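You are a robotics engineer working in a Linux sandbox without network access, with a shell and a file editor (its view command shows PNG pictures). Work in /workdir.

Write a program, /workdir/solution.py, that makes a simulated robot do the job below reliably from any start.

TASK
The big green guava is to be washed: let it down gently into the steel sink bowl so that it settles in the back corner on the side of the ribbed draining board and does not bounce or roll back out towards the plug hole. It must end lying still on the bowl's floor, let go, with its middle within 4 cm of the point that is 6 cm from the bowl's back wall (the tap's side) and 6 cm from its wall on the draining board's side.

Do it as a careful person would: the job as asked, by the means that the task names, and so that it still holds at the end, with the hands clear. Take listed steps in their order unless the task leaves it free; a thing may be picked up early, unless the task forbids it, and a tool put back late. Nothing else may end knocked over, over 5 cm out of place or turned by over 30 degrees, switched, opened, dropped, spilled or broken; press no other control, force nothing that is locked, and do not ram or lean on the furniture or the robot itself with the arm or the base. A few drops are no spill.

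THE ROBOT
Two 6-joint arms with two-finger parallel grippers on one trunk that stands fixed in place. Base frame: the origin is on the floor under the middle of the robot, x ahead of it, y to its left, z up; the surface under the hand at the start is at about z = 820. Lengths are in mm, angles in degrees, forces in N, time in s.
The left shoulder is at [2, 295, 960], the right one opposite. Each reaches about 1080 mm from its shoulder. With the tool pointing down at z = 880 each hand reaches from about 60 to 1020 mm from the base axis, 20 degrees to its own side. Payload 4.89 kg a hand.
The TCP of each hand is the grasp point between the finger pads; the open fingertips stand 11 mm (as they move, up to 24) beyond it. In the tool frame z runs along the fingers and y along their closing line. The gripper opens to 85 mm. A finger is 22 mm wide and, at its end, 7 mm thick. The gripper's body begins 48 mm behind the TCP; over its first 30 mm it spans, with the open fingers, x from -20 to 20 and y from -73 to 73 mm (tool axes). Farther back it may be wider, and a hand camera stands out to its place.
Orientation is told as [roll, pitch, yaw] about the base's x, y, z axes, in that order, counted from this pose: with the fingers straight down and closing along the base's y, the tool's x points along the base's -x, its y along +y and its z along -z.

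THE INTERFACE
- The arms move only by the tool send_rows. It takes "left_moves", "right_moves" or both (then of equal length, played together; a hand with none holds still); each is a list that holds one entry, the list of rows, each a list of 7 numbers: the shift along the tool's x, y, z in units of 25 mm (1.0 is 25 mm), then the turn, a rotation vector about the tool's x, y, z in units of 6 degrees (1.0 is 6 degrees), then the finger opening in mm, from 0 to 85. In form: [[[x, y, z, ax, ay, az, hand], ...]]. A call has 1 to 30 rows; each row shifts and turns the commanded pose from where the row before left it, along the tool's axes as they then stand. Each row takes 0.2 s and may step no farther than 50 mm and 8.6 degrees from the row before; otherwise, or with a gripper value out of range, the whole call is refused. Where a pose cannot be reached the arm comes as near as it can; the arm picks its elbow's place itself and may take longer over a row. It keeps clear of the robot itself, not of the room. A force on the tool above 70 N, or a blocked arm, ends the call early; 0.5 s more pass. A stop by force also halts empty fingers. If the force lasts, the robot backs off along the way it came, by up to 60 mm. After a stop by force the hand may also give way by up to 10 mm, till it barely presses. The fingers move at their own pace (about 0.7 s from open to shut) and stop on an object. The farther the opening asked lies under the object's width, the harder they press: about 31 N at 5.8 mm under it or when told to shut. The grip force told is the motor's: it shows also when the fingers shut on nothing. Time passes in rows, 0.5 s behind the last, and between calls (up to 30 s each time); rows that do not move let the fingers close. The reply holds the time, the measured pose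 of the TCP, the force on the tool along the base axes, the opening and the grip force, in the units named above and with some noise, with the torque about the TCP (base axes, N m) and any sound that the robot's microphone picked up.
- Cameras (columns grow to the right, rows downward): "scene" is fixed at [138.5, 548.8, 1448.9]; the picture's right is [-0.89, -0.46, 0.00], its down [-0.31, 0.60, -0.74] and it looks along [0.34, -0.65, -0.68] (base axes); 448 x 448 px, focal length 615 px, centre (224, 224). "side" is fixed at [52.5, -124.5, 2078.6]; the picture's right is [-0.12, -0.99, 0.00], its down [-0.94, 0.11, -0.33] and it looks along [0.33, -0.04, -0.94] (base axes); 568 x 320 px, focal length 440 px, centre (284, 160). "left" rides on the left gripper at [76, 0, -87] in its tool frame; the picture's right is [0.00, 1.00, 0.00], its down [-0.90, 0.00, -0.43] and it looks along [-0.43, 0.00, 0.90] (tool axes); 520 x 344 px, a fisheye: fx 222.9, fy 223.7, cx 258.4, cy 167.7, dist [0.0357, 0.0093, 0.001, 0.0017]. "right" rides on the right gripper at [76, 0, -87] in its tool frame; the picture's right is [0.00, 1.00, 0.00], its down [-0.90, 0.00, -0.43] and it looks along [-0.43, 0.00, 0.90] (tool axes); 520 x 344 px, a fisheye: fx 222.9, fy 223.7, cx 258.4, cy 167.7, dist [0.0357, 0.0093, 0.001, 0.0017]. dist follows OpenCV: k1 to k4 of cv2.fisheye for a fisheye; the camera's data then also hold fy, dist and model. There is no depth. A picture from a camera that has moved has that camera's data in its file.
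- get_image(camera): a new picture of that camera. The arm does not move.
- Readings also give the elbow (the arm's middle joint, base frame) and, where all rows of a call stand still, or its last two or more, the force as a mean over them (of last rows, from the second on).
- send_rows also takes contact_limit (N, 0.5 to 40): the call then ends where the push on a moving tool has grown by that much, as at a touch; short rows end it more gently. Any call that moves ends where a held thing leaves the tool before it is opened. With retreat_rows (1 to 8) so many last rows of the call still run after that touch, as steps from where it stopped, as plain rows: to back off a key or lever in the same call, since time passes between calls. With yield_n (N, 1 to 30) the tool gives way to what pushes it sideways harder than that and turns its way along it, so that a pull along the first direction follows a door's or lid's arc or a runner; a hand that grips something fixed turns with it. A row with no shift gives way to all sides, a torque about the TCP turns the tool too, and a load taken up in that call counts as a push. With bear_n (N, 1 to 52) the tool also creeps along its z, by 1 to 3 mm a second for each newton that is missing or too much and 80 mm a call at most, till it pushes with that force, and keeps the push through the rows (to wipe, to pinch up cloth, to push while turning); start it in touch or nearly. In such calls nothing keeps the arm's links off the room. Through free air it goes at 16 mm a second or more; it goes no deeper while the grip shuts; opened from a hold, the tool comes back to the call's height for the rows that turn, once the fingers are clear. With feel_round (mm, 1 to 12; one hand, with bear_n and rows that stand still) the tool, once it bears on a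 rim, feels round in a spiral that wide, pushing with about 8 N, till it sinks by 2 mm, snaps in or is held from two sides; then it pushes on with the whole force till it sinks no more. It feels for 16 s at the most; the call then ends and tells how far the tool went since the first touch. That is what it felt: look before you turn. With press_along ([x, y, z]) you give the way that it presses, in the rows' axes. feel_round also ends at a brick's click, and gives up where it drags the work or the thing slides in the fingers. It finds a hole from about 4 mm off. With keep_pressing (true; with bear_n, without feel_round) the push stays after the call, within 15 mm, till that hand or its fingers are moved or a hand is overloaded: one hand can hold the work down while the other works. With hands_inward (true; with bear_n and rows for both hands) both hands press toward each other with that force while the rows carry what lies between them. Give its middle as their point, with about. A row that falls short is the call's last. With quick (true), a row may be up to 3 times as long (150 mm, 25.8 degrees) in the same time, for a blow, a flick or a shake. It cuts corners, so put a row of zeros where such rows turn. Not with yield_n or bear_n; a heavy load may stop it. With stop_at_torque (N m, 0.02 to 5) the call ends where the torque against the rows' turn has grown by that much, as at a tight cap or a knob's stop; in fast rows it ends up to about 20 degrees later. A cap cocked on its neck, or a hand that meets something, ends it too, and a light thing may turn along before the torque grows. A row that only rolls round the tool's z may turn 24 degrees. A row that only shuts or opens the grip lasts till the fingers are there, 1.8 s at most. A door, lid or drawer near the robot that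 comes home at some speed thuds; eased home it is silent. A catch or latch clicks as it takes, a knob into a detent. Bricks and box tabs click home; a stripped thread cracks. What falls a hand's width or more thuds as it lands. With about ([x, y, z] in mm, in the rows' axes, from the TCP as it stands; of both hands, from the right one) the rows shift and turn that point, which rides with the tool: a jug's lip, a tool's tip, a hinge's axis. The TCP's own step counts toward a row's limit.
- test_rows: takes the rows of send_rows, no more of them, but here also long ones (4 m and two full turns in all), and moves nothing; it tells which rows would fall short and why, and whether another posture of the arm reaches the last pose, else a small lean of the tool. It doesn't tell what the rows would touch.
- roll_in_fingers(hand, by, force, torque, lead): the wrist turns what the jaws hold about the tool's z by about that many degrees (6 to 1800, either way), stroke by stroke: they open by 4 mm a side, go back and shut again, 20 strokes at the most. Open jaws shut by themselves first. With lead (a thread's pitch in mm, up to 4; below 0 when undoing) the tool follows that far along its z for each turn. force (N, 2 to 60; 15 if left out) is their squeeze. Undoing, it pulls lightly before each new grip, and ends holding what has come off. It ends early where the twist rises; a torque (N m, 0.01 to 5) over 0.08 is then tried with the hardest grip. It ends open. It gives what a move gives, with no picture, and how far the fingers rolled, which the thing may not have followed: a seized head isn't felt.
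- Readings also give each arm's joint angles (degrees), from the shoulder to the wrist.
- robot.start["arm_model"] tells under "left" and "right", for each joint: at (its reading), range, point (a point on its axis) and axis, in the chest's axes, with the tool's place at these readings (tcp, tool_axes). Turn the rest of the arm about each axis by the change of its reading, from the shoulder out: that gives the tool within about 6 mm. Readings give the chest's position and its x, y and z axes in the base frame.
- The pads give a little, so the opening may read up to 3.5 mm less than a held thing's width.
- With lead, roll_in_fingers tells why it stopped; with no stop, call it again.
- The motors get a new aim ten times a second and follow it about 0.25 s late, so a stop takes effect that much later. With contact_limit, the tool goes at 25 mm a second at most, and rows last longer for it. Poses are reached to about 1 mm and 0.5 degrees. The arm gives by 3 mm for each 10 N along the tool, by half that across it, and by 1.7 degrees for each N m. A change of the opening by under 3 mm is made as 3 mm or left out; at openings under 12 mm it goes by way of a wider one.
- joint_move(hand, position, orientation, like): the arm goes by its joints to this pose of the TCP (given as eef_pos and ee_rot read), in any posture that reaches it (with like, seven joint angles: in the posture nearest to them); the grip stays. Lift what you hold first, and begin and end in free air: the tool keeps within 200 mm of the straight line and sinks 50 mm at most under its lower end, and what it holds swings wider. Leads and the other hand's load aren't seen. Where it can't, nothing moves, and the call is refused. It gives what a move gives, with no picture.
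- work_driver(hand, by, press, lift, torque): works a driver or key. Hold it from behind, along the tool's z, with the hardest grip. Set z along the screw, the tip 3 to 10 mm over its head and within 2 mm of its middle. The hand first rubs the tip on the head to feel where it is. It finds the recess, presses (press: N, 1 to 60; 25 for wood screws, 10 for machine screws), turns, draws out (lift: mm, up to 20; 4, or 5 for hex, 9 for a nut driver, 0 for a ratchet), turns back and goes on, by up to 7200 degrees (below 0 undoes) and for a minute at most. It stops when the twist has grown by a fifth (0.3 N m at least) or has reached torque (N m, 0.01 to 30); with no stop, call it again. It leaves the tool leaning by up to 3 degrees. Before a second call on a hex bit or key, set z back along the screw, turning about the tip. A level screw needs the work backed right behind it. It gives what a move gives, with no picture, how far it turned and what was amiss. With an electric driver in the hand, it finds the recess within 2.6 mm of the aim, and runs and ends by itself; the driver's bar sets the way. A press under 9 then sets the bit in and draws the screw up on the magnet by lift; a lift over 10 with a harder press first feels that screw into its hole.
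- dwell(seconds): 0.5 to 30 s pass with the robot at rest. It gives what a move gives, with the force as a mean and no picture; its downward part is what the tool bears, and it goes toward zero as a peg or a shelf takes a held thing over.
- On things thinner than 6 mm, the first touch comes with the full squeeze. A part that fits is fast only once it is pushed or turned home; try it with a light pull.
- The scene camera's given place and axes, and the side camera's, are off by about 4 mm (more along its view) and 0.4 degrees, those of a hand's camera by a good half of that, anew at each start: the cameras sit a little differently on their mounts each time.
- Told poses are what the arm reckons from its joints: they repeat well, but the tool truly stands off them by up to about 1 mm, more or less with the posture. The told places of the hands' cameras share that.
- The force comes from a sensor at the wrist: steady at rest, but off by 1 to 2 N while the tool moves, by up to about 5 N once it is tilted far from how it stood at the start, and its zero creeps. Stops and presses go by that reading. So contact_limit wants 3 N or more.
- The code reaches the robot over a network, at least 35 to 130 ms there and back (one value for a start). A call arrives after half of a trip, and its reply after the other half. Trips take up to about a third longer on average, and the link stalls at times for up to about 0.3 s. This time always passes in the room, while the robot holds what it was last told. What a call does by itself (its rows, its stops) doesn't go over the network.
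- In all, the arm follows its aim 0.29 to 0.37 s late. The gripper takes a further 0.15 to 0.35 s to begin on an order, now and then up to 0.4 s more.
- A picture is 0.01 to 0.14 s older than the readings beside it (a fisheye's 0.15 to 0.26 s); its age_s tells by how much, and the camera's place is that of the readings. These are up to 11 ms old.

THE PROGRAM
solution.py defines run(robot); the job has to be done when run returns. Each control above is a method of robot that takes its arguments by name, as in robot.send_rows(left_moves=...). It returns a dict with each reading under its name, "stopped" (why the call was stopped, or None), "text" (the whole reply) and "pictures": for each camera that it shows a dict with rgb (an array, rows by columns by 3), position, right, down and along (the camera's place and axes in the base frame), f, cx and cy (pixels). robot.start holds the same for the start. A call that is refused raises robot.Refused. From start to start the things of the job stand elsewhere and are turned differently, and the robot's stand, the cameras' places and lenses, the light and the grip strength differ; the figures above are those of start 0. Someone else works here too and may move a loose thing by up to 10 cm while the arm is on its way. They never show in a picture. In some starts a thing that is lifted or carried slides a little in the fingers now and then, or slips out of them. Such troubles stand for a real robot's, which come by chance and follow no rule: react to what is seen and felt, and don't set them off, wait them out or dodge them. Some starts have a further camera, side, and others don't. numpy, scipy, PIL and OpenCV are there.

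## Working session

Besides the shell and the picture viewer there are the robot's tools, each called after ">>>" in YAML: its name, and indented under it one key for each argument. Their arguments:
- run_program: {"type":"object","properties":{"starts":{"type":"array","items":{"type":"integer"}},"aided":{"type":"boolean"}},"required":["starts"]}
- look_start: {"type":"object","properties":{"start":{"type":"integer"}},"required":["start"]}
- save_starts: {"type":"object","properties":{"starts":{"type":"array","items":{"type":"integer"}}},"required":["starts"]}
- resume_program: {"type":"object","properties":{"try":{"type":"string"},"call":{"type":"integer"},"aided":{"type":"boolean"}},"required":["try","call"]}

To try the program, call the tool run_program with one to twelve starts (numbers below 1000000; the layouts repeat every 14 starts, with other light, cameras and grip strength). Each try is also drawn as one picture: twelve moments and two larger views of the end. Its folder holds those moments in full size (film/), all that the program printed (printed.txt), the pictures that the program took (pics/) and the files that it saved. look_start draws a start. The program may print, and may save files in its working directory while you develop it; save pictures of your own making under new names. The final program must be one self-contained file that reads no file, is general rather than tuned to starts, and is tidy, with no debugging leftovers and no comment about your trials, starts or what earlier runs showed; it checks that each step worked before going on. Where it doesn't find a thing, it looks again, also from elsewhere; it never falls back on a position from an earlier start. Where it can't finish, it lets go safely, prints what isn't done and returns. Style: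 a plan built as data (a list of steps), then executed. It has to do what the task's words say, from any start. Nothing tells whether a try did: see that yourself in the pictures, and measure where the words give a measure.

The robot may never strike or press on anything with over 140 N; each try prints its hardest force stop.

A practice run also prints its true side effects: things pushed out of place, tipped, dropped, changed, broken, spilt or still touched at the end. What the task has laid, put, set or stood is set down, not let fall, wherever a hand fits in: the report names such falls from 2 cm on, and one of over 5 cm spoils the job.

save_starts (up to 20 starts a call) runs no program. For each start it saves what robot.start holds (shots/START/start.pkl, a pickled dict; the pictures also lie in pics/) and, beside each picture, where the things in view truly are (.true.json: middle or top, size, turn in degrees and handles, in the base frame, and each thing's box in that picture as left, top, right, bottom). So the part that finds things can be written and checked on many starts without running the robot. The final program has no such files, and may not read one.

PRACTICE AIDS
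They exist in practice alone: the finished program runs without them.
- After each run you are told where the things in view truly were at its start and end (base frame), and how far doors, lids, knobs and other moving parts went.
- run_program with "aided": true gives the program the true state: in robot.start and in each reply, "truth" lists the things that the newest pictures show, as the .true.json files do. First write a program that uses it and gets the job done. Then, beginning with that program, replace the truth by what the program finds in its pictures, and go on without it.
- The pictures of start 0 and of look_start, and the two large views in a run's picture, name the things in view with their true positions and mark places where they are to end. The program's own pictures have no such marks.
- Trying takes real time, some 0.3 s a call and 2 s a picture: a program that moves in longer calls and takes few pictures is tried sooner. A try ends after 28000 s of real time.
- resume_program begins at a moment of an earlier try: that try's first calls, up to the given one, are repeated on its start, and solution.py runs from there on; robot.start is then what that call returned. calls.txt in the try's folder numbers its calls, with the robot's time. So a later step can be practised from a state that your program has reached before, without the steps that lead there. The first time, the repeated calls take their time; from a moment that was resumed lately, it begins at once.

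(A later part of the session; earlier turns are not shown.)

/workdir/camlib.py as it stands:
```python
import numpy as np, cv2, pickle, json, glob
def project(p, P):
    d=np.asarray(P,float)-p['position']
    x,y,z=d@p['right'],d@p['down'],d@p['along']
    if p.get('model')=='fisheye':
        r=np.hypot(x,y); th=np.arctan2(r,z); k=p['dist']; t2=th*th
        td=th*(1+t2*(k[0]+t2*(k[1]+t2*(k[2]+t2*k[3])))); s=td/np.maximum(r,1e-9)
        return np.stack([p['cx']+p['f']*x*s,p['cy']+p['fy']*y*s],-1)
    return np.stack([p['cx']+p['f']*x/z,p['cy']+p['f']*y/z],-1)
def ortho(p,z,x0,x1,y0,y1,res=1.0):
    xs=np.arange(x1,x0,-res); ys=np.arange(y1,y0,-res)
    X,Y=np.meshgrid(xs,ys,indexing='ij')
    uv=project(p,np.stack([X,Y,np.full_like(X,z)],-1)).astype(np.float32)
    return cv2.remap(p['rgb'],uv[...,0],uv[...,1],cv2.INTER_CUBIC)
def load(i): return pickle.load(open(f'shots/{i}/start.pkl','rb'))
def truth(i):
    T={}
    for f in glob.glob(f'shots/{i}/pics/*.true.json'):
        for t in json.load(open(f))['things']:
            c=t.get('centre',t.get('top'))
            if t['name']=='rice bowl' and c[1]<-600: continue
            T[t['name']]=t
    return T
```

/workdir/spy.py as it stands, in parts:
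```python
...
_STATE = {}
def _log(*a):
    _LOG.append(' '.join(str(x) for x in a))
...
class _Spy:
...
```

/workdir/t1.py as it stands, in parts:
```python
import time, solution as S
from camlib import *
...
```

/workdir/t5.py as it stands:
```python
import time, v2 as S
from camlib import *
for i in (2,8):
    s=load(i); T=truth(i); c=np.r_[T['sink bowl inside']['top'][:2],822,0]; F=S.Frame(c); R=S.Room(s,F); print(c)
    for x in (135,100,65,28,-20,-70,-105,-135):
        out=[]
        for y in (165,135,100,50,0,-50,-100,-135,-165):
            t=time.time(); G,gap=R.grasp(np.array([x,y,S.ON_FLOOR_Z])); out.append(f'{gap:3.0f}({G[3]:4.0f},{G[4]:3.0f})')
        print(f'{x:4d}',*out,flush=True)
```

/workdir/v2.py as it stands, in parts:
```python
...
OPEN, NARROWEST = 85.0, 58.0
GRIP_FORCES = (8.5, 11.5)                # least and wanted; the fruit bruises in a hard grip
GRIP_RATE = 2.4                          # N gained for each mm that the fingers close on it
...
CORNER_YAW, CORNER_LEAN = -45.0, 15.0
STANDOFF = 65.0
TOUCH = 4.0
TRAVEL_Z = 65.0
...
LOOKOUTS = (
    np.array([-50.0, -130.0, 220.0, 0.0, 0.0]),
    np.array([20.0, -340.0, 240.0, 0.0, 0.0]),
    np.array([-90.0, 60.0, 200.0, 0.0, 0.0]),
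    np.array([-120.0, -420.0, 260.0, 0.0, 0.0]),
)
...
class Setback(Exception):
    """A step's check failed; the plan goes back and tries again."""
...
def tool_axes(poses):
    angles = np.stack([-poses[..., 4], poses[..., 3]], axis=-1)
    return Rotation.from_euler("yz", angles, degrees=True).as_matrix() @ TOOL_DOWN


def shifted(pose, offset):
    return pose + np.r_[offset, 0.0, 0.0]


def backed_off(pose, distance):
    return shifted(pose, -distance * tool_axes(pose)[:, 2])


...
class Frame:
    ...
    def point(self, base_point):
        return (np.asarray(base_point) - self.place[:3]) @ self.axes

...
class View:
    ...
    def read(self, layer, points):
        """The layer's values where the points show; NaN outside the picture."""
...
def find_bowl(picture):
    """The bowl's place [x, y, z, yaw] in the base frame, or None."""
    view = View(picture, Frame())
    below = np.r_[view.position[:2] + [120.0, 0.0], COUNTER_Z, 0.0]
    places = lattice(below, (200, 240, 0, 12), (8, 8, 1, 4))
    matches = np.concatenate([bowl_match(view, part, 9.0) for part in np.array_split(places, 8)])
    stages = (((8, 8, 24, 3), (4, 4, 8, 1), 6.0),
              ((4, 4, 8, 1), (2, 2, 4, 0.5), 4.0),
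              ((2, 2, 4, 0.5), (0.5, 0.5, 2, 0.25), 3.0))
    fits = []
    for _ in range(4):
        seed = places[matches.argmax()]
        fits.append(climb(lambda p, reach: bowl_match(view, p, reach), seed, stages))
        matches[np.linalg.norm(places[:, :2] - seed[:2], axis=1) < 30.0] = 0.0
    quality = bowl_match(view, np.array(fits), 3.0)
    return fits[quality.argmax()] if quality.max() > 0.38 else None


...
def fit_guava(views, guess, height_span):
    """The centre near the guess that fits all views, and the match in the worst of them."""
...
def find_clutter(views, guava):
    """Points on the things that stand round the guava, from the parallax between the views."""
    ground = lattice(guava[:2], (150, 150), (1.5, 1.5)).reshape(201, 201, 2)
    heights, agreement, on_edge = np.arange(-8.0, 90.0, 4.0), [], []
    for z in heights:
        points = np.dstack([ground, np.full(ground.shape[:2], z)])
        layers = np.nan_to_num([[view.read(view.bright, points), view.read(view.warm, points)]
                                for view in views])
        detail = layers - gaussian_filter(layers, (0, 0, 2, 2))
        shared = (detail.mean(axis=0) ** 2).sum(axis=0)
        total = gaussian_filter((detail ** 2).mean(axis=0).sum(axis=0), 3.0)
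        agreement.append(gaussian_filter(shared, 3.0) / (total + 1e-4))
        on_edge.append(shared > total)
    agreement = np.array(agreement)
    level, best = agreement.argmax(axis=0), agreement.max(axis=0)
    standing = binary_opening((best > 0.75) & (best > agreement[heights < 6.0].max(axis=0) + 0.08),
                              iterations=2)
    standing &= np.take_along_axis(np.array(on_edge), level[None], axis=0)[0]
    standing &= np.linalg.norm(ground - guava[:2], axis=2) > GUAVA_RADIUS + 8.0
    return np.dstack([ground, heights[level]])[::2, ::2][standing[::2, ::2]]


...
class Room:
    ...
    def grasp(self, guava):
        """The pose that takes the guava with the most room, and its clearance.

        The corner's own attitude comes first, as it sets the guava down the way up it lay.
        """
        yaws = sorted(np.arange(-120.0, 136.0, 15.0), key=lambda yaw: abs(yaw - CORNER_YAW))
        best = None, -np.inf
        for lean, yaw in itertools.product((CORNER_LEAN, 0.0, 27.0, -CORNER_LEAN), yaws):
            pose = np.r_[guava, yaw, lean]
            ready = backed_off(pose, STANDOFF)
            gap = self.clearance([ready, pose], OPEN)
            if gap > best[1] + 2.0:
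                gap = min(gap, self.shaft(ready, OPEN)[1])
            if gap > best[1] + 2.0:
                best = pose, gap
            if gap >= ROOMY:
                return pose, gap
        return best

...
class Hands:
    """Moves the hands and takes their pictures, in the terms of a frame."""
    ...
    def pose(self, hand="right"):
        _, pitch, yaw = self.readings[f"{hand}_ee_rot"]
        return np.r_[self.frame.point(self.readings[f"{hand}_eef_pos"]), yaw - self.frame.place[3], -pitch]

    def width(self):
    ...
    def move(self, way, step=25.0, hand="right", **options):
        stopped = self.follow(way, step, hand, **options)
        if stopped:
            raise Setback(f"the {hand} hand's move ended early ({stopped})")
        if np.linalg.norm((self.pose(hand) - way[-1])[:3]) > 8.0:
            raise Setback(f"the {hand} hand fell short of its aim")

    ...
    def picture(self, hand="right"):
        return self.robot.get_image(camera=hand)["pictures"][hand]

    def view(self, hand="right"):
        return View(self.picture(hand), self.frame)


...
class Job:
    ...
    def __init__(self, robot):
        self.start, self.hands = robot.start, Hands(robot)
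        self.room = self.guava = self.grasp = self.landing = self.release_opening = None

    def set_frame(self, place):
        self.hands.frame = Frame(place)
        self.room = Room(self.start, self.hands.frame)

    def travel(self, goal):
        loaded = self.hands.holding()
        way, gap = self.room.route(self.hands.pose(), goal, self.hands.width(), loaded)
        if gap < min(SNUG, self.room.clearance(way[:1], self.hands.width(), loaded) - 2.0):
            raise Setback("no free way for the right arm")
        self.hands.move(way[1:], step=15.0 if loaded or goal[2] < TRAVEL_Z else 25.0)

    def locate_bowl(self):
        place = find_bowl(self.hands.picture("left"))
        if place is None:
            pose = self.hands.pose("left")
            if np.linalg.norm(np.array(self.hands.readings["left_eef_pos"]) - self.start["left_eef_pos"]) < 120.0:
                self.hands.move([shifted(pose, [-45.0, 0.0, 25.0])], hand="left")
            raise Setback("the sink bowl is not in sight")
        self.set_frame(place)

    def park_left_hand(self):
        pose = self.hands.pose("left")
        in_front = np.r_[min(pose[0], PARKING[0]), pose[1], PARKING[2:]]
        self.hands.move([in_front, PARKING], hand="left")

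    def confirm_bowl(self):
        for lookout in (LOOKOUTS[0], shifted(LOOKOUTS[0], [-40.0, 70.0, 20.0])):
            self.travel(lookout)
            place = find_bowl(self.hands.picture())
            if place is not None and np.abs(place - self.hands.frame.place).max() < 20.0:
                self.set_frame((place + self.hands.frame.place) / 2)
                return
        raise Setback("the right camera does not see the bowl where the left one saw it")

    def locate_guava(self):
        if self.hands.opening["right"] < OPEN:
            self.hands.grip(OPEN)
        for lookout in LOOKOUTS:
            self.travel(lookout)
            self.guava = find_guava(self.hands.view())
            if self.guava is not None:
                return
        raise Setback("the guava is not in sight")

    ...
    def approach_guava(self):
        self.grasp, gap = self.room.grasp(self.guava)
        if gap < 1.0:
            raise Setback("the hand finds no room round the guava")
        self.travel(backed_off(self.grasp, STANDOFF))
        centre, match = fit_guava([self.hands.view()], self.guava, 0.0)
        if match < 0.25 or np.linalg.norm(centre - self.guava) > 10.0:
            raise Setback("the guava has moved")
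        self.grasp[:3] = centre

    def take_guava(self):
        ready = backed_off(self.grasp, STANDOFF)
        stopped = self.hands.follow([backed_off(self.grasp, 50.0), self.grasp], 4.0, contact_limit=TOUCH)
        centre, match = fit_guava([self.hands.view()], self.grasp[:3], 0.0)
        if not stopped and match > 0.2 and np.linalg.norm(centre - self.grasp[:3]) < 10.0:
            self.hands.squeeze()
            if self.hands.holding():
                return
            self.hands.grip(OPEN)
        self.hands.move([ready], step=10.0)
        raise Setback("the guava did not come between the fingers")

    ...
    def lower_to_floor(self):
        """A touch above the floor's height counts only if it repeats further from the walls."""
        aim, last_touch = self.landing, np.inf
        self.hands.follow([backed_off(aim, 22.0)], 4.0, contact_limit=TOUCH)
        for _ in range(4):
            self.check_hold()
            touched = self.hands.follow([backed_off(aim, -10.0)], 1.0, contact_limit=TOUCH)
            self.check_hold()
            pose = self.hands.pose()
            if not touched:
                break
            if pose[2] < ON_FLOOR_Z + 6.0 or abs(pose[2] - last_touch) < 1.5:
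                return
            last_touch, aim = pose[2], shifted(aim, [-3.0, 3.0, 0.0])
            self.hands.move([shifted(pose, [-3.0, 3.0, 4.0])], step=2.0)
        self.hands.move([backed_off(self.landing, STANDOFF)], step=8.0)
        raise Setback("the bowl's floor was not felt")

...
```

```bash
cd /workdir && python3 - <<'E'
s=open('v2.py').read()
def rep(a,b):
    global s
    assert s.count(a)==1,(s.count(a),a)
    s=s.replace(a,b)
rep("GRIP_FORCES = (8.5, 11.5)                # least","GRIP_FORCES = (10.0, 13.0)               # least")
rep("GUAVA_RADIUS + 8.0\n","GUAVA_RADIUS + 13.0\n")
rep('''    return fits[quality.argmax()] if quality.max() > 0.38 else None
''','''    best = fits[quality.argmax()]
    rivals = [match for fit, match in zip(fits, quality) if np.linalg.norm((fit - best)[:2]) > 20.0]
    return best if quality.max() > max([0.35, *(1.1 * match for match in rivals)]) else None
''')
rep('''        yaws = sorted(np.arange(-120.0, 136.0, 15.0), key=lambda yaw: abs(yaw - CORNER_YAW))
        best = None, -np.inf
        for lean, yaw in itertools.product((CORNER_LEAN, 0.0, 27.0, -CORNER_LEAN), yaws):
            pose = np.r_[guava, yaw, lean]
            ready''','''        ahead, left, _ = guava - self.pivots[0]
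        bearing = np.degrees(np.arctan2(left, ahead))
        yaws = sorted((yaw for yaw in np.arange(-135.0, 181.0, 15.0) if abs(yaw - bearing) < WRIST_ROLL),
                      key=lambda yaw: abs(yaw - CORNER_YAW))
        best = None, -np.inf
        for off_centre, lean, yaw in itertools.product((0.0, 6.0), (CORNER_LEAN, 0.0, 27.0), yaws):
            pose = np.r_[guava, yaw, lean]
            pose = shifted(pose, off_centre * tool_axes(pose)[:, 0])
            ready''')
rep("STANDOFF = 65.0\n","WRIST_ROLL = 162.0                       # how far the hand may turn from the arm's bearing\nSTANDOFF = 65.0\n")
rep('''        return np.r_[self.frame.point(self.readings[f"{hand}_eef_pos"]), yaw - self.frame.place[3], -pitch]
''','''        yaw = (yaw - self.frame.place[3] + 160.0) % 360.0 - 160.0
        return np.r_[self.frame.point(self.readings[f"{hand}_eef_pos"]), yaw, -pitch]
''')
a=s.index('    def locate_bowl(self):'); b=s.index('    def park_left_hand')
s=s[:a]+'''    def locate_bowl(self):
        for offset in ((0, 0, 0), (-45, 0, 25), (-45, -70, 50), (-45, 70, 50)):
            self.hands.move([shifted(self.left_start, offset)], hand="left")
            place = find_bowl(self.hands.picture("left"))
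            if place is not None:
                return self.set_frame(place)
        raise Setback("the sink bowl is not in sight")

'''+s[b:]
rep('''        self.start, self.hands = robot.start, Hands(robot)
''','''        self.start, self.hands = robot.start, Hands(robot)
        self.left_start = self.hands.pose("left")
''')
a=s.index('    def confirm_bowl(self):'); b=s.index('    def locate_guava')
s=s[:a]+'''    def confirm_bowl(self):
        sightings = [self.hands.frame.place]
        for offset in ((0, 0, 0), (-40, 70, 20), (-40, 130, -20)):
            self.travel(shifted(LOOKOUTS[0], offset))
            place = find_bowl(self.hands.picture())
            if place is None:
                continue
            for earlier in sightings:
                if np.abs(place - earlier).max() < 20.0:
                    return self.set_frame((place + earlier) / 2)
            sightings.append(place)
        raise Setback("no two pictures agree on the bowl's place")

'''+s[b:]
rep('''        self.grasp[:3] = centre
''','''        self.grasp, self.guava = shifted(self.grasp, centre - self.guava), centre
''')
rep('''        centre, match = fit_guava([self.hands.view()], self.grasp[:3], 0.0)
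        if not stopped and match > 0.2 and np.linalg.norm(centre - self.grasp[:3]) < 10.0:''','''        centre, match = fit_guava([self.hands.view()], self.guava, 0.0)
        if not stopped and match > 0.15 and np.linalg.norm(centre - self.guava) < 12.0:''')
rep("backed_off(aim, -10.0)","backed_off(aim, -13.0)")
open('v2.py','w').write(s)
E
sed -i 's/for i in (2,8)/for i in (2,8)/' t5.py; time python3 t5.py; sed -i 's/import time, solution as S/import time, v2 as S/' t1.py; python3 t1.py 2>&1 | head -36 | cut -c1-120
```

```text
[510.  21. 822.   0.]
 135  -1(  45, 27)   8(  30, 27)  19(   0, 27)  13( -15, 27)  13( -15, 27)   3( -30, 27)   1( -15, 15)   4( -30, 15)  -5( -45, 15)
 100   3(  90, 27)  13(  30, 27)  16(   0, 27)  19( -15, 27)  19( -30, 27)  19( -45, 27)  19( -45,  0)  14( -45,  0)   8( -75, 15)
  65   8(  60, 27)  13(  30, 27)  15(  15, 15)  19( -15, 15)  18( 105, 15)  13(  90, 15)  22( -45,  0)  12( -45, 15)  14( -75, 15)
  28   8(  75, 27)  20(  45, 15)  18(   0, 15)  15( -30, 15)  20( -45, 15)  12( -45, 15)  14( -45, 15)  13( -45, 15)  14( -75, 15)
 -20  14(  75, 15)  20(  45, 15)  19( -30, 15)  15( -45, 15)  20( -45, 15)  20( -45, 15)  15( -45, 15)  14( -45, 15)  14( -75, 15)
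 -70  14(  75, 15)  19(  60, 15)  19(  60, 15)  20( -60, 15)  20( -60, 15)  20( -60, 15)  20( -60, 15)  20( -60, 15)  14( -75, 15)
-105   9( 120, 15)  17( 135, 15)  20( 135, 15)  20( 135, 15)  20( 135, 15)  20( 135, 15)  20( 150, 15)  14(-120, 27)   9(-120, 15)
-135  -1( 135, 27)   9( 150, 15)  14( 165, 15)  14( 165, 15)  14( 165, 15)  14( 165, 15)  14( 165, 15)  -1( 180, 15) -14(-120, 27)
[560. 121. 822.   0.]
 135  -1(  45, 27)   8(  30, 27)  18(   0, 27)  13( -15, 27)  13( -15, 27)   3( -30, 27)   3( -15, 15)   4( -30, 15)  -5( -45, 15)
 100   4(  90, 27)  13(  30, 27)  19(   0, 27)  18( -15, 27)  19( -30, 27)  19( -45, 27)  19( -45,  0)  14( -45,  0)   8( -75, 15)
  65   8(  60, 27)  13(  30, 27)  13(  30, 15)  14( -15, 15)  15( 105, 15)  17( 105, 15)  22( -45,  0)  15( -45, 15)  14( -75, 15)
  28   8(  75, 27)  18(  45, 15)  20(  15, 15)  16( -15, 15)  20( -45, 15)  12( -45, 15)  14( -45, 15)  16( -45, 15)  14( -75, 15)
 -20  14(  75, 15)  20(  45, 15)  12( -30, 15)  15( -45, 15)  20( -45, 15)  20( -45, 15)  18( -45, 15)  17( -45, 15)  14( -75, 15)
 -70  14(  75, 15)  19(  60, 15)  19(  60, 15)  20( -60, 15)  20( -60, 15)  20( -60, 15)  20( -60, 15)  20( -60, 15)  14( -75, 15)
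-105   9( 120, 15)  18( 135, 15)  20( 135, 15)  20( 135, 15)  20( 135, 15)  20( 135, 15)  20( 150, 15)   5( -60,  0)   6(-105, 27)
-135  -1( 135, 27)   9( 150, 15)  14( 165, 15)  14( 165, 15)  14( 165, 15)  14( 165, 15)  14( 165, 15)  -1( 180, 15) -24(-105, 27)
0 [ 2.6 -1.2 -6.   0.2] 0.50 0.36 1.2s [3. 1. 0.] 0.67 [ 3. -2.  0.] 0.36
1 [-1.6  0.7  0.  -0.2] 0.54 0.40 1.1s [-2. -2.  0.] 0.52 [-7.  5.  0.] 0.66
2 [ 2.4 -4.  -4.  -0.2] 0.49 0.36 1.1s [ 3. -1.  0.] 0.60 [-4.  3.  0.] 0.74
3 [-2.9  1.2 -2.   0. ] 0.53 0.36 1.3s [-3.  2.  0.] 0.54 [ 1. -5.  0.] 0.77
4 [ 0.2 -2.2 -2.   0. ] 0.56 0.43 1.2s [-1. -4.  0.] 0.58 None
5 [-1.7 -4.2 -4.   0.5] 0.52 0.37 1.2s [-2. -6.  0.] 0.63 [-2. -4.  0.] 0.83
6 [ 3.8 -0.5 -6.   0. ] 0.52 0.35 1.1s [2. 2. 0.] 0.65 [-1. -3.  0.] 0.75
7 [-0.4 -4.1 -2.   0. ] 0.52 0.39 1.2s [-1. -4.  0.] 0.61 [ 0. -2.  0.] 0.75
8 [-2.1  2.7  0.  -0.5] 0.52 0.39 1.2s [-3.  2.  0.] 0.69 [-5.  6.  0.] 0.72
9 [-1.5  1.8 -2.   0.2] 0.45 0.33 1.2s [0. 2. 0.] 0.53 [ 1. -2.  0.] 0.65
10 [-1.1  5.   2.  -0.2] 0.52 0.39 1.1s [-2.  1.  0.] 0.77 [-2. -3.  0.] 0.82
11 [ 4.2  1.2  2.  -0.2] 0.52 0.39 1.2s [2. 2. 0.] 0.68 [0. 2. 0.] 0.85
12 [-1.7 -1.   0.   0.2] 0.46 0.35 1.2s [ 1. -4.  0.] 0.51 [-3. -3.  0.] 0.37
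13 [-6.  -2.7  4.  -0.2] 0.46 0.36 1.2s [-5. -8.  0.] 0.65 [-1.  0.  0.] 0.83
14 [ 0.4 -0.4 -4.   0. ] 0.50 0.37 1.1s [2. 1. 0.] 0.63 [-3.  0.  0.] 0.75
15 [-3.7 -2.3  2.   0. ] 0.51 0.36 1.2s [-3. -7.  0.] 0.53 [-5.  1.  0.] 0.62
16 [-2.2 -1.3 -2.   0. ] 0.52 0.38 1.2s [-3.  0.  0.] 0.64 [-4.  7.  0.] 0.67
17 [-2.9 -2.3  4.   0. ] 0.54 0.41 1.2s [-1. -6.  0.] 0.77 [-1. -5.  0.] 0.77
18 [-3.8  1.2 -2.  -0.2] 0.53 0.37 1.1s [-4.  2.  0.] 0.68 [-2.  4.  0.] 0.44
19 [ 0.  -2.5  0.   0. ] 0.49 0.37 1.2s [ 0. -5.  0.] 0.61 [-3. -5.  0.] 0.64
20 [-3.   0.1 -2.  -0.5] 0.43 0.31 1.2s [-2. -1.  0.] 0.67 [-3. -1.  0.] 0.72
21 [-0.3 -0.6  0.   0.2] 0.50 0.37 1.1s [-1. -2.  0.] 0.64 [ 0. -2.  0.] 0.82
22 [-1.3 -4.   2.  -0.5] 0.54 0.40 1.1s [-3. -7.  0.] 0.57 None
23 [-3.9 -0.5  0.   0.2] 0.45 0.34 1.2s [-3. -4.  0.] 0.52 [-3. -3.  0.] 0.64
24 [-2.2 -3.1  4.   0.2] 0.52 0.41 1.2s [  0. -10.   0.] 0.62 [-4.  0.  0.] 0.67
25 [-4.   1.8  2.   0. ] 0.53 0.36 1.2s [-3.  0.  0.] 0.59 None
26 [-0.5 -0.7 -4.   0.2] 0.49 0.37 1.1s [-3.  5.  0.] 0.59 [-2. -2.  0.] 0.41
27 [ 4.9 -2.1 -2.   0. ] 0.47 0.35 1.2s [ 5. -3.  0.] 0.58 [ 0. -1.  0.] 0.72
28 [ 2.5 -2.3 -2.   0.2] 0.51 0.37 1.2s [ 3. -3.  0.] 0.64 [-2. -1.  0.] 0.77
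29 [-1.  -0.5  2.  -0.2] 0.51 0.39 1.1s [ 0. -5.  0.] 0.51 [1. 0. 0.] 0.70
30 [-1.1 -1.3 -6.   0. ] 0.48 0.33 1.1s [-2.  2.  0.] 0.53 [-2.  1.  0.] 0.70
31 [-1.4 -2.3  0.  -0.2] 0.48 0.39 1.2s [ 0. -2.  0.] 0.62 [ 0. -4.  0.] 0.75
32 [-2.4  1.8  4.   0.5] 0.52 0.37 1.2s [-1. -3.  0.] 0.71 None
33 [ 0.2 -3.4 -2.   0. ] 0.51 0.37 1.2s [-2. -4.  0.] 0.69 [-3. -2.  0.] 0.84
[-0.9 -0.9 -0.8 -0. ] [2.5 2.1 2.9 0.3]
p03_hover_right.pkl [ -43. -309.   31.] [-3.  3.  0.] [-3.  3.  0.] 0.78
real	0m44.024s
user	0m42.799s
sys	0m1.290s
```

```bash
cd /workdir && cat > inj_drop.py <<'E'

_send = _Spy.__getattr__
def _inject(self, name):
    g = _send(self, name)
    if name != 'send_rows': return g
    def h(**k):
        rows = (k.get('right_moves') or [[]])[0]
        if not _STATE.get('dropped') and len(rows) > 12 and rows[0][6] < 78 and 'contact_limit' not in k:
            _STATE['dropped'] = True
            r = self._r.start
            share = (abs(r['left_eef_pos'][0] * 7.3 + r['right_eef_pos'][1] * 3.1) % 1.0)
            n = int((0.15 + 0.5 * share) * len(rows)); _log('INJECT at row', n, 'of', len(rows))
            k['right_moves'] = [[row if i < n else row[:6] + [82.0] for i, row in enumerate(rows)]]
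        return g(**k)
    return h
_Spy.__getattr__ = _inject
E
cat v2.py spy.py inj_drop.py > solution.py
```

```text
(no output)
```

>>> run_program:
  starts: [19,20,22,23,25,26,27,28]
  aided: true

```text
start 19: the program ran to its end; ended at 170 s after 107 calls; force stops 0; side effects: none; picture: runs/009_start19/film.png
truly, at the start (base frame, mm): guava middle [569.0, -311.0, 853.0], turned 2.0 degrees; sink bowl inside top [560.0, 21.0, 650.0], turned -90.0 degrees; tap spout middle [717.0, 21.0, 1092.0], turned to 0.0 degrees (shut 0.0, open 60.0); tomato middle [396.0, -409.0, 843.0], turned 90.0 degrees; rice bowl middle [520.0, -420.0, 845.0], turned 90.0 degrees; tap lever middle [795.0, -39.0, 892.0], turned to 0.0 degrees (shut 0.0, open 40.0); plug middle [789.0, 195.0, 836.0], turned -90.0 degrees; sponge middle [370.0, 350.0, 836.0]; plate middle [715.0, -450.0, 830.0], turned 90.0 degrees; dish rack middle [672.0, 428.0, 883.0], turned -180.0 degrees; dish soap dispenser head middle [637.0, -770.0, 983.0], slid to -0.0 (shut 0.0, open 18.0); rice bowl middle [520.0, -770.0, 847.0], turned 90.0 degrees; chilli drawer middle [821.0, 437.0, 1099.0], slid to 0.0 (shut 0.0, open 91.0)
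truly, at the end (base frame, mm): guava middle [554.0, 24.0, 686.0], turned -14.0 degrees; sink bowl inside top [560.0, 21.0, 650.0], turned -90.0 degrees; tap spout middle [717.0, 21.0, 1092.0], turned to 0.0 degrees (shut 0.0, open 60.0); sponge middle [370.0, 350.0, 836.0]; tap lever middle [795.0, -39.0, 892.0], turned to 0.0 degrees (shut 0.0, open 40.0); rice bowl middle [520.0, -420.0, 845.0], turned 90.0 degrees; dish rack middle [672.0, 428.0, 883.0], turned -180.0 degrees; tomato middle [396.0, -409.0, 843.0], turned 90.0 degrees; chilli drawer middle [821.0, 437.0, 1099.0], slid to 0.0 (shut 0.0, open 91.0); plate middle [715.0, -450.0, 830.0], turned 90.0 degrees
truly, parts that move: tap spout turns from 0 (shut) to 60 (open) degrees: 0 at the start, 0 to 0 on the way, 0 at the end; tap lever turns from 0 (shut) to 40 (open) degrees: 0 at the start, 0 to 0 on the way, 0 at the end; dish soap dispenser head slides from 0 (shut) to 18 (open) mm: -0 at the start, -0 to -0 on the way, -0 at the end; chilli drawer slides from 0 (shut) to 91 (open) mm: 0 at the start, 0 to 0 on the way, 0 at the end; left sink door turns from 0 (shut) to 100 (open) degrees: 0 at the start, 0 to 0 on the way, 0 at the end
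Could not carry it to the corner: the guava has left the fingers.
Could not take the guava: the guava did not come between the fingers.
Could not approach the guava: the guava has moved.
Could not approach the guava: the guava has moved.
Could not approach the guava: the guava has moved.
Could not approach the guava: the guava has moved.
Could not approach the guava: the guava has moved.
Could not approach the guava: the guava has moved.
Could not approach the guava: the guava has moved.
Not done: approach the guava, take the guava, lift the guava, carry it to the corner, lower it to the floor, let it go, check where it lies.

start 20: the program ran to its end; ended at 108 s after 54 calls; force stops 0; side effects: none; picture: runs/009_start20/film.png
truly, at the start (base frame, mm): guava middle [506.0, -292.0, 853.0], turned 86.0 degrees; sink bowl inside top [560.0, 21.0, 650.0], turned -90.0 degrees; tap spout middle [717.0, 21.0, 1092.0], turned to 0.0 degrees (shut 0.0, open 60.0); rice bowl middle [520.0, -420.0, 845.0], turned 90.0 degrees; tomato middle [396.0, -409.0, 843.0], turned 90.0 degrees; tap lever middle [795.0, -39.0, 892.0], turned to 0.0 degrees (shut 0.0, open 40.0); plate middle [715.0, -450.0, 830.0], turned 90.0 degrees; plug middle [789.0, 195.0, 836.0], turned -90.0 degrees; dish soap dispenser head middle [637.0, -770.0, 983.0], slid to -0.0 (shut 0.0, open 18.0); rice bowl middle [520.0, -770.0, 847.0], turned 90.0 degrees
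truly, at the end (base frame, mm): guava middle [680.0, -131.0, 682.0], turned 121.0 degrees; sink bowl inside top [560.0, 21.0, 650.0], turned -90.0 degrees; tap spout middle [717.0, 21.0, 1092.0], turned to 0.0 degrees (shut 0.0, open 60.0); sponge middle [370.0, 350.0, 836.0]; tap lever middle [795.0, -39.0, 892.0], turned to 0.0 degrees (shut 0.0, open 40.0); rice bowl middle [520.0, -420.0, 845.0], turned 90.0 degrees; dish rack middle [672.0, 428.0, 883.0], turned -180.0 degrees; tomato middle [396.0, -409.0, 843.0], turned 90.0 degrees; chilli drawer middle [821.0, 437.0, 1099.0], slid to 0.0 (shut 0.0, open 91.0)
truly, parts that move: tap spout turns from 0 (shut) to 60 (open) degrees: 0 at the start, 0 to 0 on the way, 0 at the end; tap lever turns from 0 (shut) to 40 (open) degrees: 0 at the start, 0 to 0 on the way, 0 at the end; dish soap dispenser head slides from 0 (shut) to 18 (open) mm: -0 at the start, -0 to -0 on the way, -0 at the end; chilli drawer slides from 0 (shut) to 91 (open) mm: 0 at the start, 0 to 0 on the way, 0 at the end; right sink door turns from 0 (shut) to 100 (open) degrees: 0 at the start, 0 to 0 on the way, 0 at the end
Could not carry it to the corner: the guava has left the fingers.
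The guava lies still in the corner, 7 mm from its goal.

start 22: the program ran to its end; ended at 111 s after 55 calls; force stops 0; side effects: none; picture: runs/009_start22/film.png
truly, at the start (base frame, mm): guava middle [410.0, -161.0, 853.0], turned -86.0 degrees; sink bowl inside top [560.0, 121.0, 650.0], turned -90.0 degrees; tap spout middle [717.0, 121.0, 1092.0], turned to 0.0 degrees (shut 0.0, open 60.0); plate middle [715.0, -350.0, 830.0], turned 90.0 degrees; rice bowl middle [520.0, -320.0, 845.0], turned 90.0 degrees; tap lever middle [795.0, 61.0, 892.0], turned to 0.0 degrees (shut 0.0, open 40.0); dish soap dispenser head middle [637.0, -670.0, 983.0], slid to -0.0 (shut 0.0, open 18.0); tomato middle [395.0, -309.0, 843.0], turned 90.0 degrees; dish soap dispenser middle [650.0, -670.0, 885.0], turned -90.0 degrees; plug middle [789.0, 295.0, 836.0], turned -90.0 degrees; rice bowl middle [520.0, -670.0, 847.0], turned 90.0 degrees; sponge middle [370.0, 450.0, 836.0]; soup bowl middle [820.0, -680.0, 851.0], turned 90.0 degrees; dish rack middle [672.0, 528.0, 883.0], turned -180.0 degrees; emergency lamp plug middle [883.0, -740.0, 1020.0], turned -90.0 degrees
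truly, at the end (base frame, mm): guava middle [677.0, -31.0, 685.0], turned -145.0 degrees; sink bowl inside top [560.0, 121.0, 650.0], turned -90.0 degrees; tap spout middle [717.0, 121.0, 1092.0], turned to 0.0 degrees (shut 0.0, open 60.0); sponge middle [370.0, 450.0, 836.0]; tap lever middle [795.0, 61.0, 892.0], turned to 0.0 degrees (shut 0.0, open 40.0); rice bowl middle [520.0, -320.0, 845.0], turned 90.0 degrees; dish rack middle [672.0, 528.0, 883.0], turned -180.0 degrees; tomato middle [395.0, -309.0, 843.0], turned 90.0 degrees; chilli drawer middle [821.0, 537.0, 1099.0], slid to 0.0 (shut 0.0, open 91.0)
truly, parts that move: tap spout turns from 0 (shut) to 60 (open) degrees: 0 at the start, 0 to 0 on the way, 0 at the end; tap lever turns from 0 (shut) to 40 (open) degrees: 0 at the start, 0 to 0 on the way, 0 at the end; dish soap dispenser head slides from 0 (shut) to 18 (open) mm: -0 at the start, -0 to -0 on the way, -0 at the end; chilli drawer slides from 0 (shut) to 91 (open) mm: 0 at the start, 0 to 0 on the way, 0 at the end
Could not carry it to the corner: the guava has left the fingers.
The guava lies still in the corner, 7 mm from its goal.

start 23: the program ran to its end; ended at 217 s after 113 calls; force stops 0; side effects: none; picture: runs/009_start23/film.png
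truly, at the start (base frame, mm): guava middle [494.0, -222.0, 853.0], turned 85.0 degrees; sink bowl inside top [560.0, 71.0, 650.0], turned -90.0 degrees; tap spout middle [717.0, 71.0, 1092.0], turned to 0.0 degrees (shut 0.0, open 60.0); rice bowl middle [520.0, -370.0, 845.0], turned 90.0 degrees; tomato middle [396.0, -359.0, 843.0], turned 90.0 degrees; tap lever middle [795.0, 11.0, 892.0], turned to 0.0 degrees (shut 0.0, open 40.0); plate middle [715.0, -400.0, 830.0], turned 90.0 degrees; plug middle [789.0, 245.0, 836.0], turned -90.0 degrees; sponge middle [370.0, 400.0, 836.0]; dish soap dispenser head middle [637.0, -720.0, 983.0], slid to -0.0 (shut 0.0, open 18.0); dish rack middle [672.0, 478.0, 883.0], turned -180.0 degrees
truly, at the end (base frame, mm): guava middle [419.0, -3.0, 687.0], turned 150.0 degrees; sink bowl inside top [560.0, 71.0, 650.0], turned -90.0 degrees; tap spout middle [717.0, 71.0, 1092.0], turned to 0.0 degrees (shut 0.0, open 60.0); sponge middle [370.0, 400.0, 836.0]; tap lever middle [795.0, 11.0, 892.0], turned to 0.0 degrees (shut 0.0, open 40.0); rice bowl middle [520.0, -370.0, 845.0], turned 90.0 degrees; dish rack middle [672.0, 478.0, 883.0], turned -180.0 degrees; tomato middle [396.0, -359.0, 843.0], turned 90.0 degrees; chilli drawer middle [821.0, 487.0, 1099.0], slid to 0.0 (shut 0.0, open 91.0)
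truly, parts that move: tap spout turns from 0 (shut) to 60 (open) degrees: 0 at the start, 0 to 0 on the way, 0 at the end; tap lever turns from 0 (shut) to 40 (open) degrees: 0 at the start, 0 to 0 on the way, 0 at the end; dish soap dispenser head slides from 0 (shut) to 18 (open) mm: -0 at the start, -0 to -0 on the way, -0 at the end; chilli drawer slides from 0 (shut) to 91 (open) mm: 0 at the start, 0 to 0 on the way, 0 at the end; left sink door turns from 0 (shut) to 100 (open) degrees: 0 at the start, 0 to 0 on the way, 0 at the end
Could not carry it to the corner: the guava has left the fingers.
Could not approach the guava: the guava has moved.
Could not approach the guava: the guava has moved.
Could not approach the guava: the guava has moved.
Could not approach the guava: the guava has moved.
Could not approach the guava: the guava has moved.
Could not approach the guava: the guava has moved.
Could not approach the guava: the guava has moved.
Could not approach the guava: the guava has moved.
Not done: approach the guava, take the guava, lift the guava, carry it to the corner, lower it to the floor, let it go, check where it lies.

start 25: the program ran to its end; ended at 171 s after 106 calls; force stops 0; side effects: guava was dropped, not set down; guava was let fall 19 cm into its place; picture: runs/009_start25/film.png
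truly, at the start (base frame, mm): guava middle [363.0, -270.0, 853.0], turned -180.0 degrees; sink bowl inside top [510.0, 71.0, 650.0], turned -90.0 degrees; dish soap dispenser head middle [587.0, -720.0, 983.0], slid to -0.0 (shut 0.0, open 18.0); tap spout middle [667.0, 71.0, 1092.0], turned to 0.0 degrees (shut 0.0, open 60.0); dish soap dispenser middle [600.0, -720.0, 885.0], turned -90.0 degrees; plate middle [665.0, -400.0, 830.0], turned 90.0 degrees; rice bowl middle [470.0, -370.0, 845.0], turned 90.0 degrees; rice bowl middle [470.0, -720.0, 847.0], turned 90.0 degrees; soup bowl middle [770.0, -730.0, 851.0], turned 90.0 degrees; emergency lamp plug middle [833.0, -790.0, 1020.0], turned -90.0 degrees; tap lever middle [745.0, 11.0, 892.0], turned to 0.0 degrees (shut 0.0, open 40.0); emergency lamp cord middle [819.0, -828.0, 1148.0]; tomato middle [346.0, -359.0, 843.0], turned 90.0 degrees
truly, at the end (base frame, mm): guava middle [556.0, 33.0, 685.0], turned -103.0 degrees; sink bowl inside top [510.0, 71.0, 650.0], turned -90.0 degrees; tap spout middle [667.0, 71.0, 1092.0], turned to 0.0 degrees (shut 0.0, open 60.0); sponge middle [320.0, 400.0, 836.0]; tap lever middle [745.0, 11.0, 892.0], turned to 0.0 degrees (shut 0.0, open 40.0); rice bowl middle [470.0, -370.0, 845.0], turned 90.0 degrees; dish rack middle [622.0, 478.0, 883.0], turned -180.0 degrees; tomato middle [346.0, -359.0, 843.0], turned 90.0 degrees; chilli drawer middle [771.0, 487.0, 1099.0], slid to 0.0 (shut 0.0, open 91.0)
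truly, parts that move: dish soap dispenser head slides from 0 (shut) to 18 (open) mm: -0 at the start, -0 to -0 on the way, -0 at the end; tap spout turns from 0 (shut) to 60 (open) degrees: 0 at the start, 0 to 0 on the way, 0 at the end; tap lever turns from 0 (shut) to 40 (open) degrees: 0 at the start, 0 to 0 on the way, 0 at the end; chilli drawer slides from 0 (shut) to 91 (open) mm: 0 at the start, 0 to 0 on the way, 0 at the end; right sink door turns from 0 (shut) to 100 (open) degrees: 0 at the start, 0 to 0 on the way, 0 at the end; left sink door turns from 0 (shut) to 100 (open) degrees: 0 at the start, 0 to 0 on the way, 0 at the end
Could not carry it to the corner: the guava has left the fingers.
Could not approach the guava: the guava has moved.
Could not approach the guava: the guava has moved.
Could not approach the guava: the guava has moved.
Could not approach the guava: the guava has moved.
Could not approach the guava: the guava has moved.
Could not approach the guava: the guava has moved.
Could not approach the guava: the guava has moved.
Could not approach the guava: the guava has moved.
Not done: approach the guava, take the guava, lift the guava, carry it to the corner, lower it to the floor, let it go, check where it lies.

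start 26: the program ran to its end; ended at 112 s after 56 calls; force stops 0; side effects: none; picture: runs/009_start26/film.png
truly, at the start (base frame, mm): guava middle [659.0, -247.0, 853.0], turned 178.0 degrees; sink bowl inside top [560.0, 71.0, 650.0], turned -90.0 degrees; tap spout middle [717.0, 71.0, 1092.0], turned to 0.0 degrees (shut 0.0, open 60.0); rice bowl middle [520.0, -370.0, 845.0], turned 90.0 degrees; tomato middle [396.0, -359.0, 843.0], turned 90.0 degrees; plate middle [715.0, -400.0, 830.0], turned 90.0 degrees; tap lever middle [795.0, 11.0, 892.0], turned to 0.0 degrees (shut 0.0, open 40.0); dish soap dispenser head middle [637.0, -720.0, 983.0], slid to -0.0 (shut 0.0, open 18.0); plug middle [789.0, 245.0, 836.0], turned -90.0 degrees; rice bowl middle [520.0, -720.0, 847.0], turned 90.0 degrees; dish soap dispenser middle [650.0, -720.0, 885.0], turned -90.0 degrees; sponge middle [370.0, 400.0, 836.0]; dish rack middle [672.0, 478.0, 883.0], turned -180.0 degrees
truly, at the end (base frame, mm): guava middle [671.0, -71.0, 685.0], turned 53.0 degrees; sink bowl inside top [560.0, 71.0, 650.0], turned -90.0 degrees; tap spout middle [717.0, 71.0, 1092.0], turned to 0.0 degrees (shut 0.0, open 60.0); sponge middle [370.0, 400.0, 836.0]; tap lever middle [795.0, 11.0, 892.0], turned to 0.0 degrees (shut 0.0, open 40.0); rice bowl middle [520.0, -370.0, 845.0], turned 90.0 degrees; dish rack middle [672.0, 478.0, 883.0], turned -180.0 degrees; tomato middle [396.0, -359.0, 843.0], turned 90.0 degrees; chilli drawer middle [821.0, 487.0, 1099.0], slid to 0.0 (shut 0.0, open 91.0); plate middle [715.0, -400.0, 830.0], turned 90.0 degrees
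truly, parts that move: tap spout turns from 0 (shut) to 60 (open) degrees: 0 at the start, 0 to 0 on the way, 0 at the end; tap lever turns from 0 (shut) to 40 (open) degrees: 0 at the start, 0 to 0 on the way, 0 at the end; dish soap dispenser head slides from 0 (shut) to 18 (open) mm: -0 at the start, -0 to -0 on the way, -0 at the end; chilli drawer slides from 0 (shut) to 91 (open) mm: 0 at the start, 0 to 0 on the way, 0 at the end; left sink door turns from 0 (shut) to 100 (open) degrees: 0 at the start, 0 to 0 on the way, 0 at the end
Could not carry it to the corner: the guava has left the fingers.
The guava lies still in the corner, 17 mm from its goal.

start 27: the program ran to its end; ended at 97 s after 51 calls; force stops 0; side effects: none; picture: runs/009_start27/film.png
truly, at the start (base frame, mm): guava middle [509.0, -310.0, 853.0], turned 3.0 degrees; sink bowl inside top [510.0, 21.0, 650.0], turned -90.0 degrees; tap spout middle [667.0, 21.0, 1092.0], turned to 0.0 degrees (shut 0.0, open 60.0); rice bowl middle [470.0, -420.0, 845.0], turned 90.0 degrees; plate middle [665.0, -450.0, 830.0], turned 90.0 degrees; dish soap dispenser head middle [587.0, -770.0, 983.0], slid to -0.0 (shut 0.0, open 18.0); tomato middle [346.0, -409.0, 843.0], turned 90.0 degrees; dish soap dispenser middle [600.0, -770.0, 885.0], turned -90.0 degrees; tap lever middle [745.0, -39.0, 892.0], turned to 0.0 degrees (shut 0.0, open 40.0); rice bowl middle [470.0, -770.0, 847.0], turned 90.0 degrees; soup bowl middle [770.0, -780.0, 851.0], turned 90.0 degrees; plug middle [739.0, 195.0, 836.0], turned -90.0 degrees
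truly, at the end (base frame, mm): guava middle [632.0, -122.0, 684.0], turned -6.0 degrees; sink bowl inside top [510.0, 21.0, 650.0], turned -90.0 degrees; tap spout middle [667.0, 21.0, 1092.0], turned to 0.0 degrees (shut 0.0, open 60.0); sponge middle [320.0, 350.0, 836.0]; tap lever middle [745.0, -39.0, 892.0], turned to 0.0 degrees (shut 0.0, open 40.0); dish rack middle [622.0, 428.0, 883.0], turned -180.0 degrees; rice bowl middle [470.0, -420.0, 845.0], turned 90.0 degrees; tomato middle [346.0, -409.0, 843.0], turned 90.0 degrees; chilli drawer middle [771.0, 437.0, 1099.0], slid to 0.0 (shut 0.0, open 91.0); plate middle [665.0, -450.0, 830.0], turned 90.0 degrees
truly, parts that move: tap spout turns from 0 (shut) to 60 (open) degrees: 0 at the start, 0 to 0 on the way, 0 at the end; dish soap dispenser head slides from 0 (shut) to 18 (open) mm: -0 at the start, -0 to -0 on the way, -0 at the end; tap lever turns from 0 (shut) to 40 (open) degrees: 0 at the start, 0 to 0 on the way, 0 at the end; chilli drawer slides from 0 (shut) to 91 (open) mm: 0 at the start, 0 to 0 on the way, 0 at the end
Could not carry it to the corner: the guava has left the fingers.
The guava lies still in the corner, 12 mm from its goal.

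start 28: the program ran to its end; ended at 114 s after 54 calls; force stops 0; side effects: guava was dropped, not set down; guava was let fall 18 cm into its place; picture: runs/009_start28/film.png
truly, at the start (base frame, mm): guava middle [430.0, -247.0, 853.0], turned 179.0 degrees; sink bowl inside top [510.0, 71.0, 650.0], turned -90.0 degrees; tap spout middle [667.0, 71.0, 1092.0], turned to 0.0 degrees (shut 0.0, open 60.0); rice bowl middle [470.0, -370.0, 845.0], turned 90.0 degrees; tomato middle [346.0, -359.0, 843.0], turned 90.0 degrees; dish soap dispenser head middle [587.0, -720.0, 983.0], slid to -0.0 (shut 0.0, open 18.0); plate middle [665.0, -400.0, 830.0], turned 90.0 degrees; tap lever middle [745.0, 11.0, 892.0], turned to 0.0 degrees (shut 0.0, open 40.0); dish soap dispenser middle [600.0, -720.0, 885.0], turned -90.0 degrees; rice bowl middle [470.0, -720.0, 847.0], turned 90.0 degrees; plug middle [739.0, 245.0, 836.0], turned -90.0 degrees
truly, at the end (base frame, mm): guava middle [624.0, -73.0, 685.0], turned 62.0 degrees; sink bowl inside top [510.0, 71.0, 650.0], turned -90.0 degrees; tap spout middle [667.0, 71.0, 1092.0], turned to 0.0 degrees (shut 0.0, open 60.0); sponge middle [320.0, 400.0, 836.0]; tap lever middle [745.0, 11.0, 892.0], turned to 0.0 degrees (shut 0.0, open 40.0); dish rack middle [622.0, 478.0, 883.0], turned -180.0 degrees; rice bowl middle [470.0, -370.0, 845.0], turned 90.0 degrees; tomato middle [346.0, -359.0, 843.0], turned 90.0 degrees; chilli drawer middle [771.0, 487.0, 1099.0], slid to 0.0 (shut 0.0, open 91.0)
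truly, parts that move: tap spout turns from 0 (shut) to 60 (open) degrees: 0 at the start, 0 to 0 on the way, 0 at the end; dish soap dispenser head slides from 0 (shut) to 18 (open) mm: -0 at the start, -0 to -0 on the way, -0 at the end; tap lever turns from 0 (shut) to 40 (open) degrees: 0 at the start, 0 to 0 on the way, 0 at the end; chilli drawer slides from 0 (shut) to 91 (open) mm: 0 at the start, 0 to 0 on the way, 0 at the end; left sink door turns from 0 (shut) to 100 (open) degrees: 0 at the start, 0 to 0 on the way, 0 at the end
Could not carry it to the corner: the guava has left the fingers.
The guava lies still in the corner, 17 mm from its goal.
```

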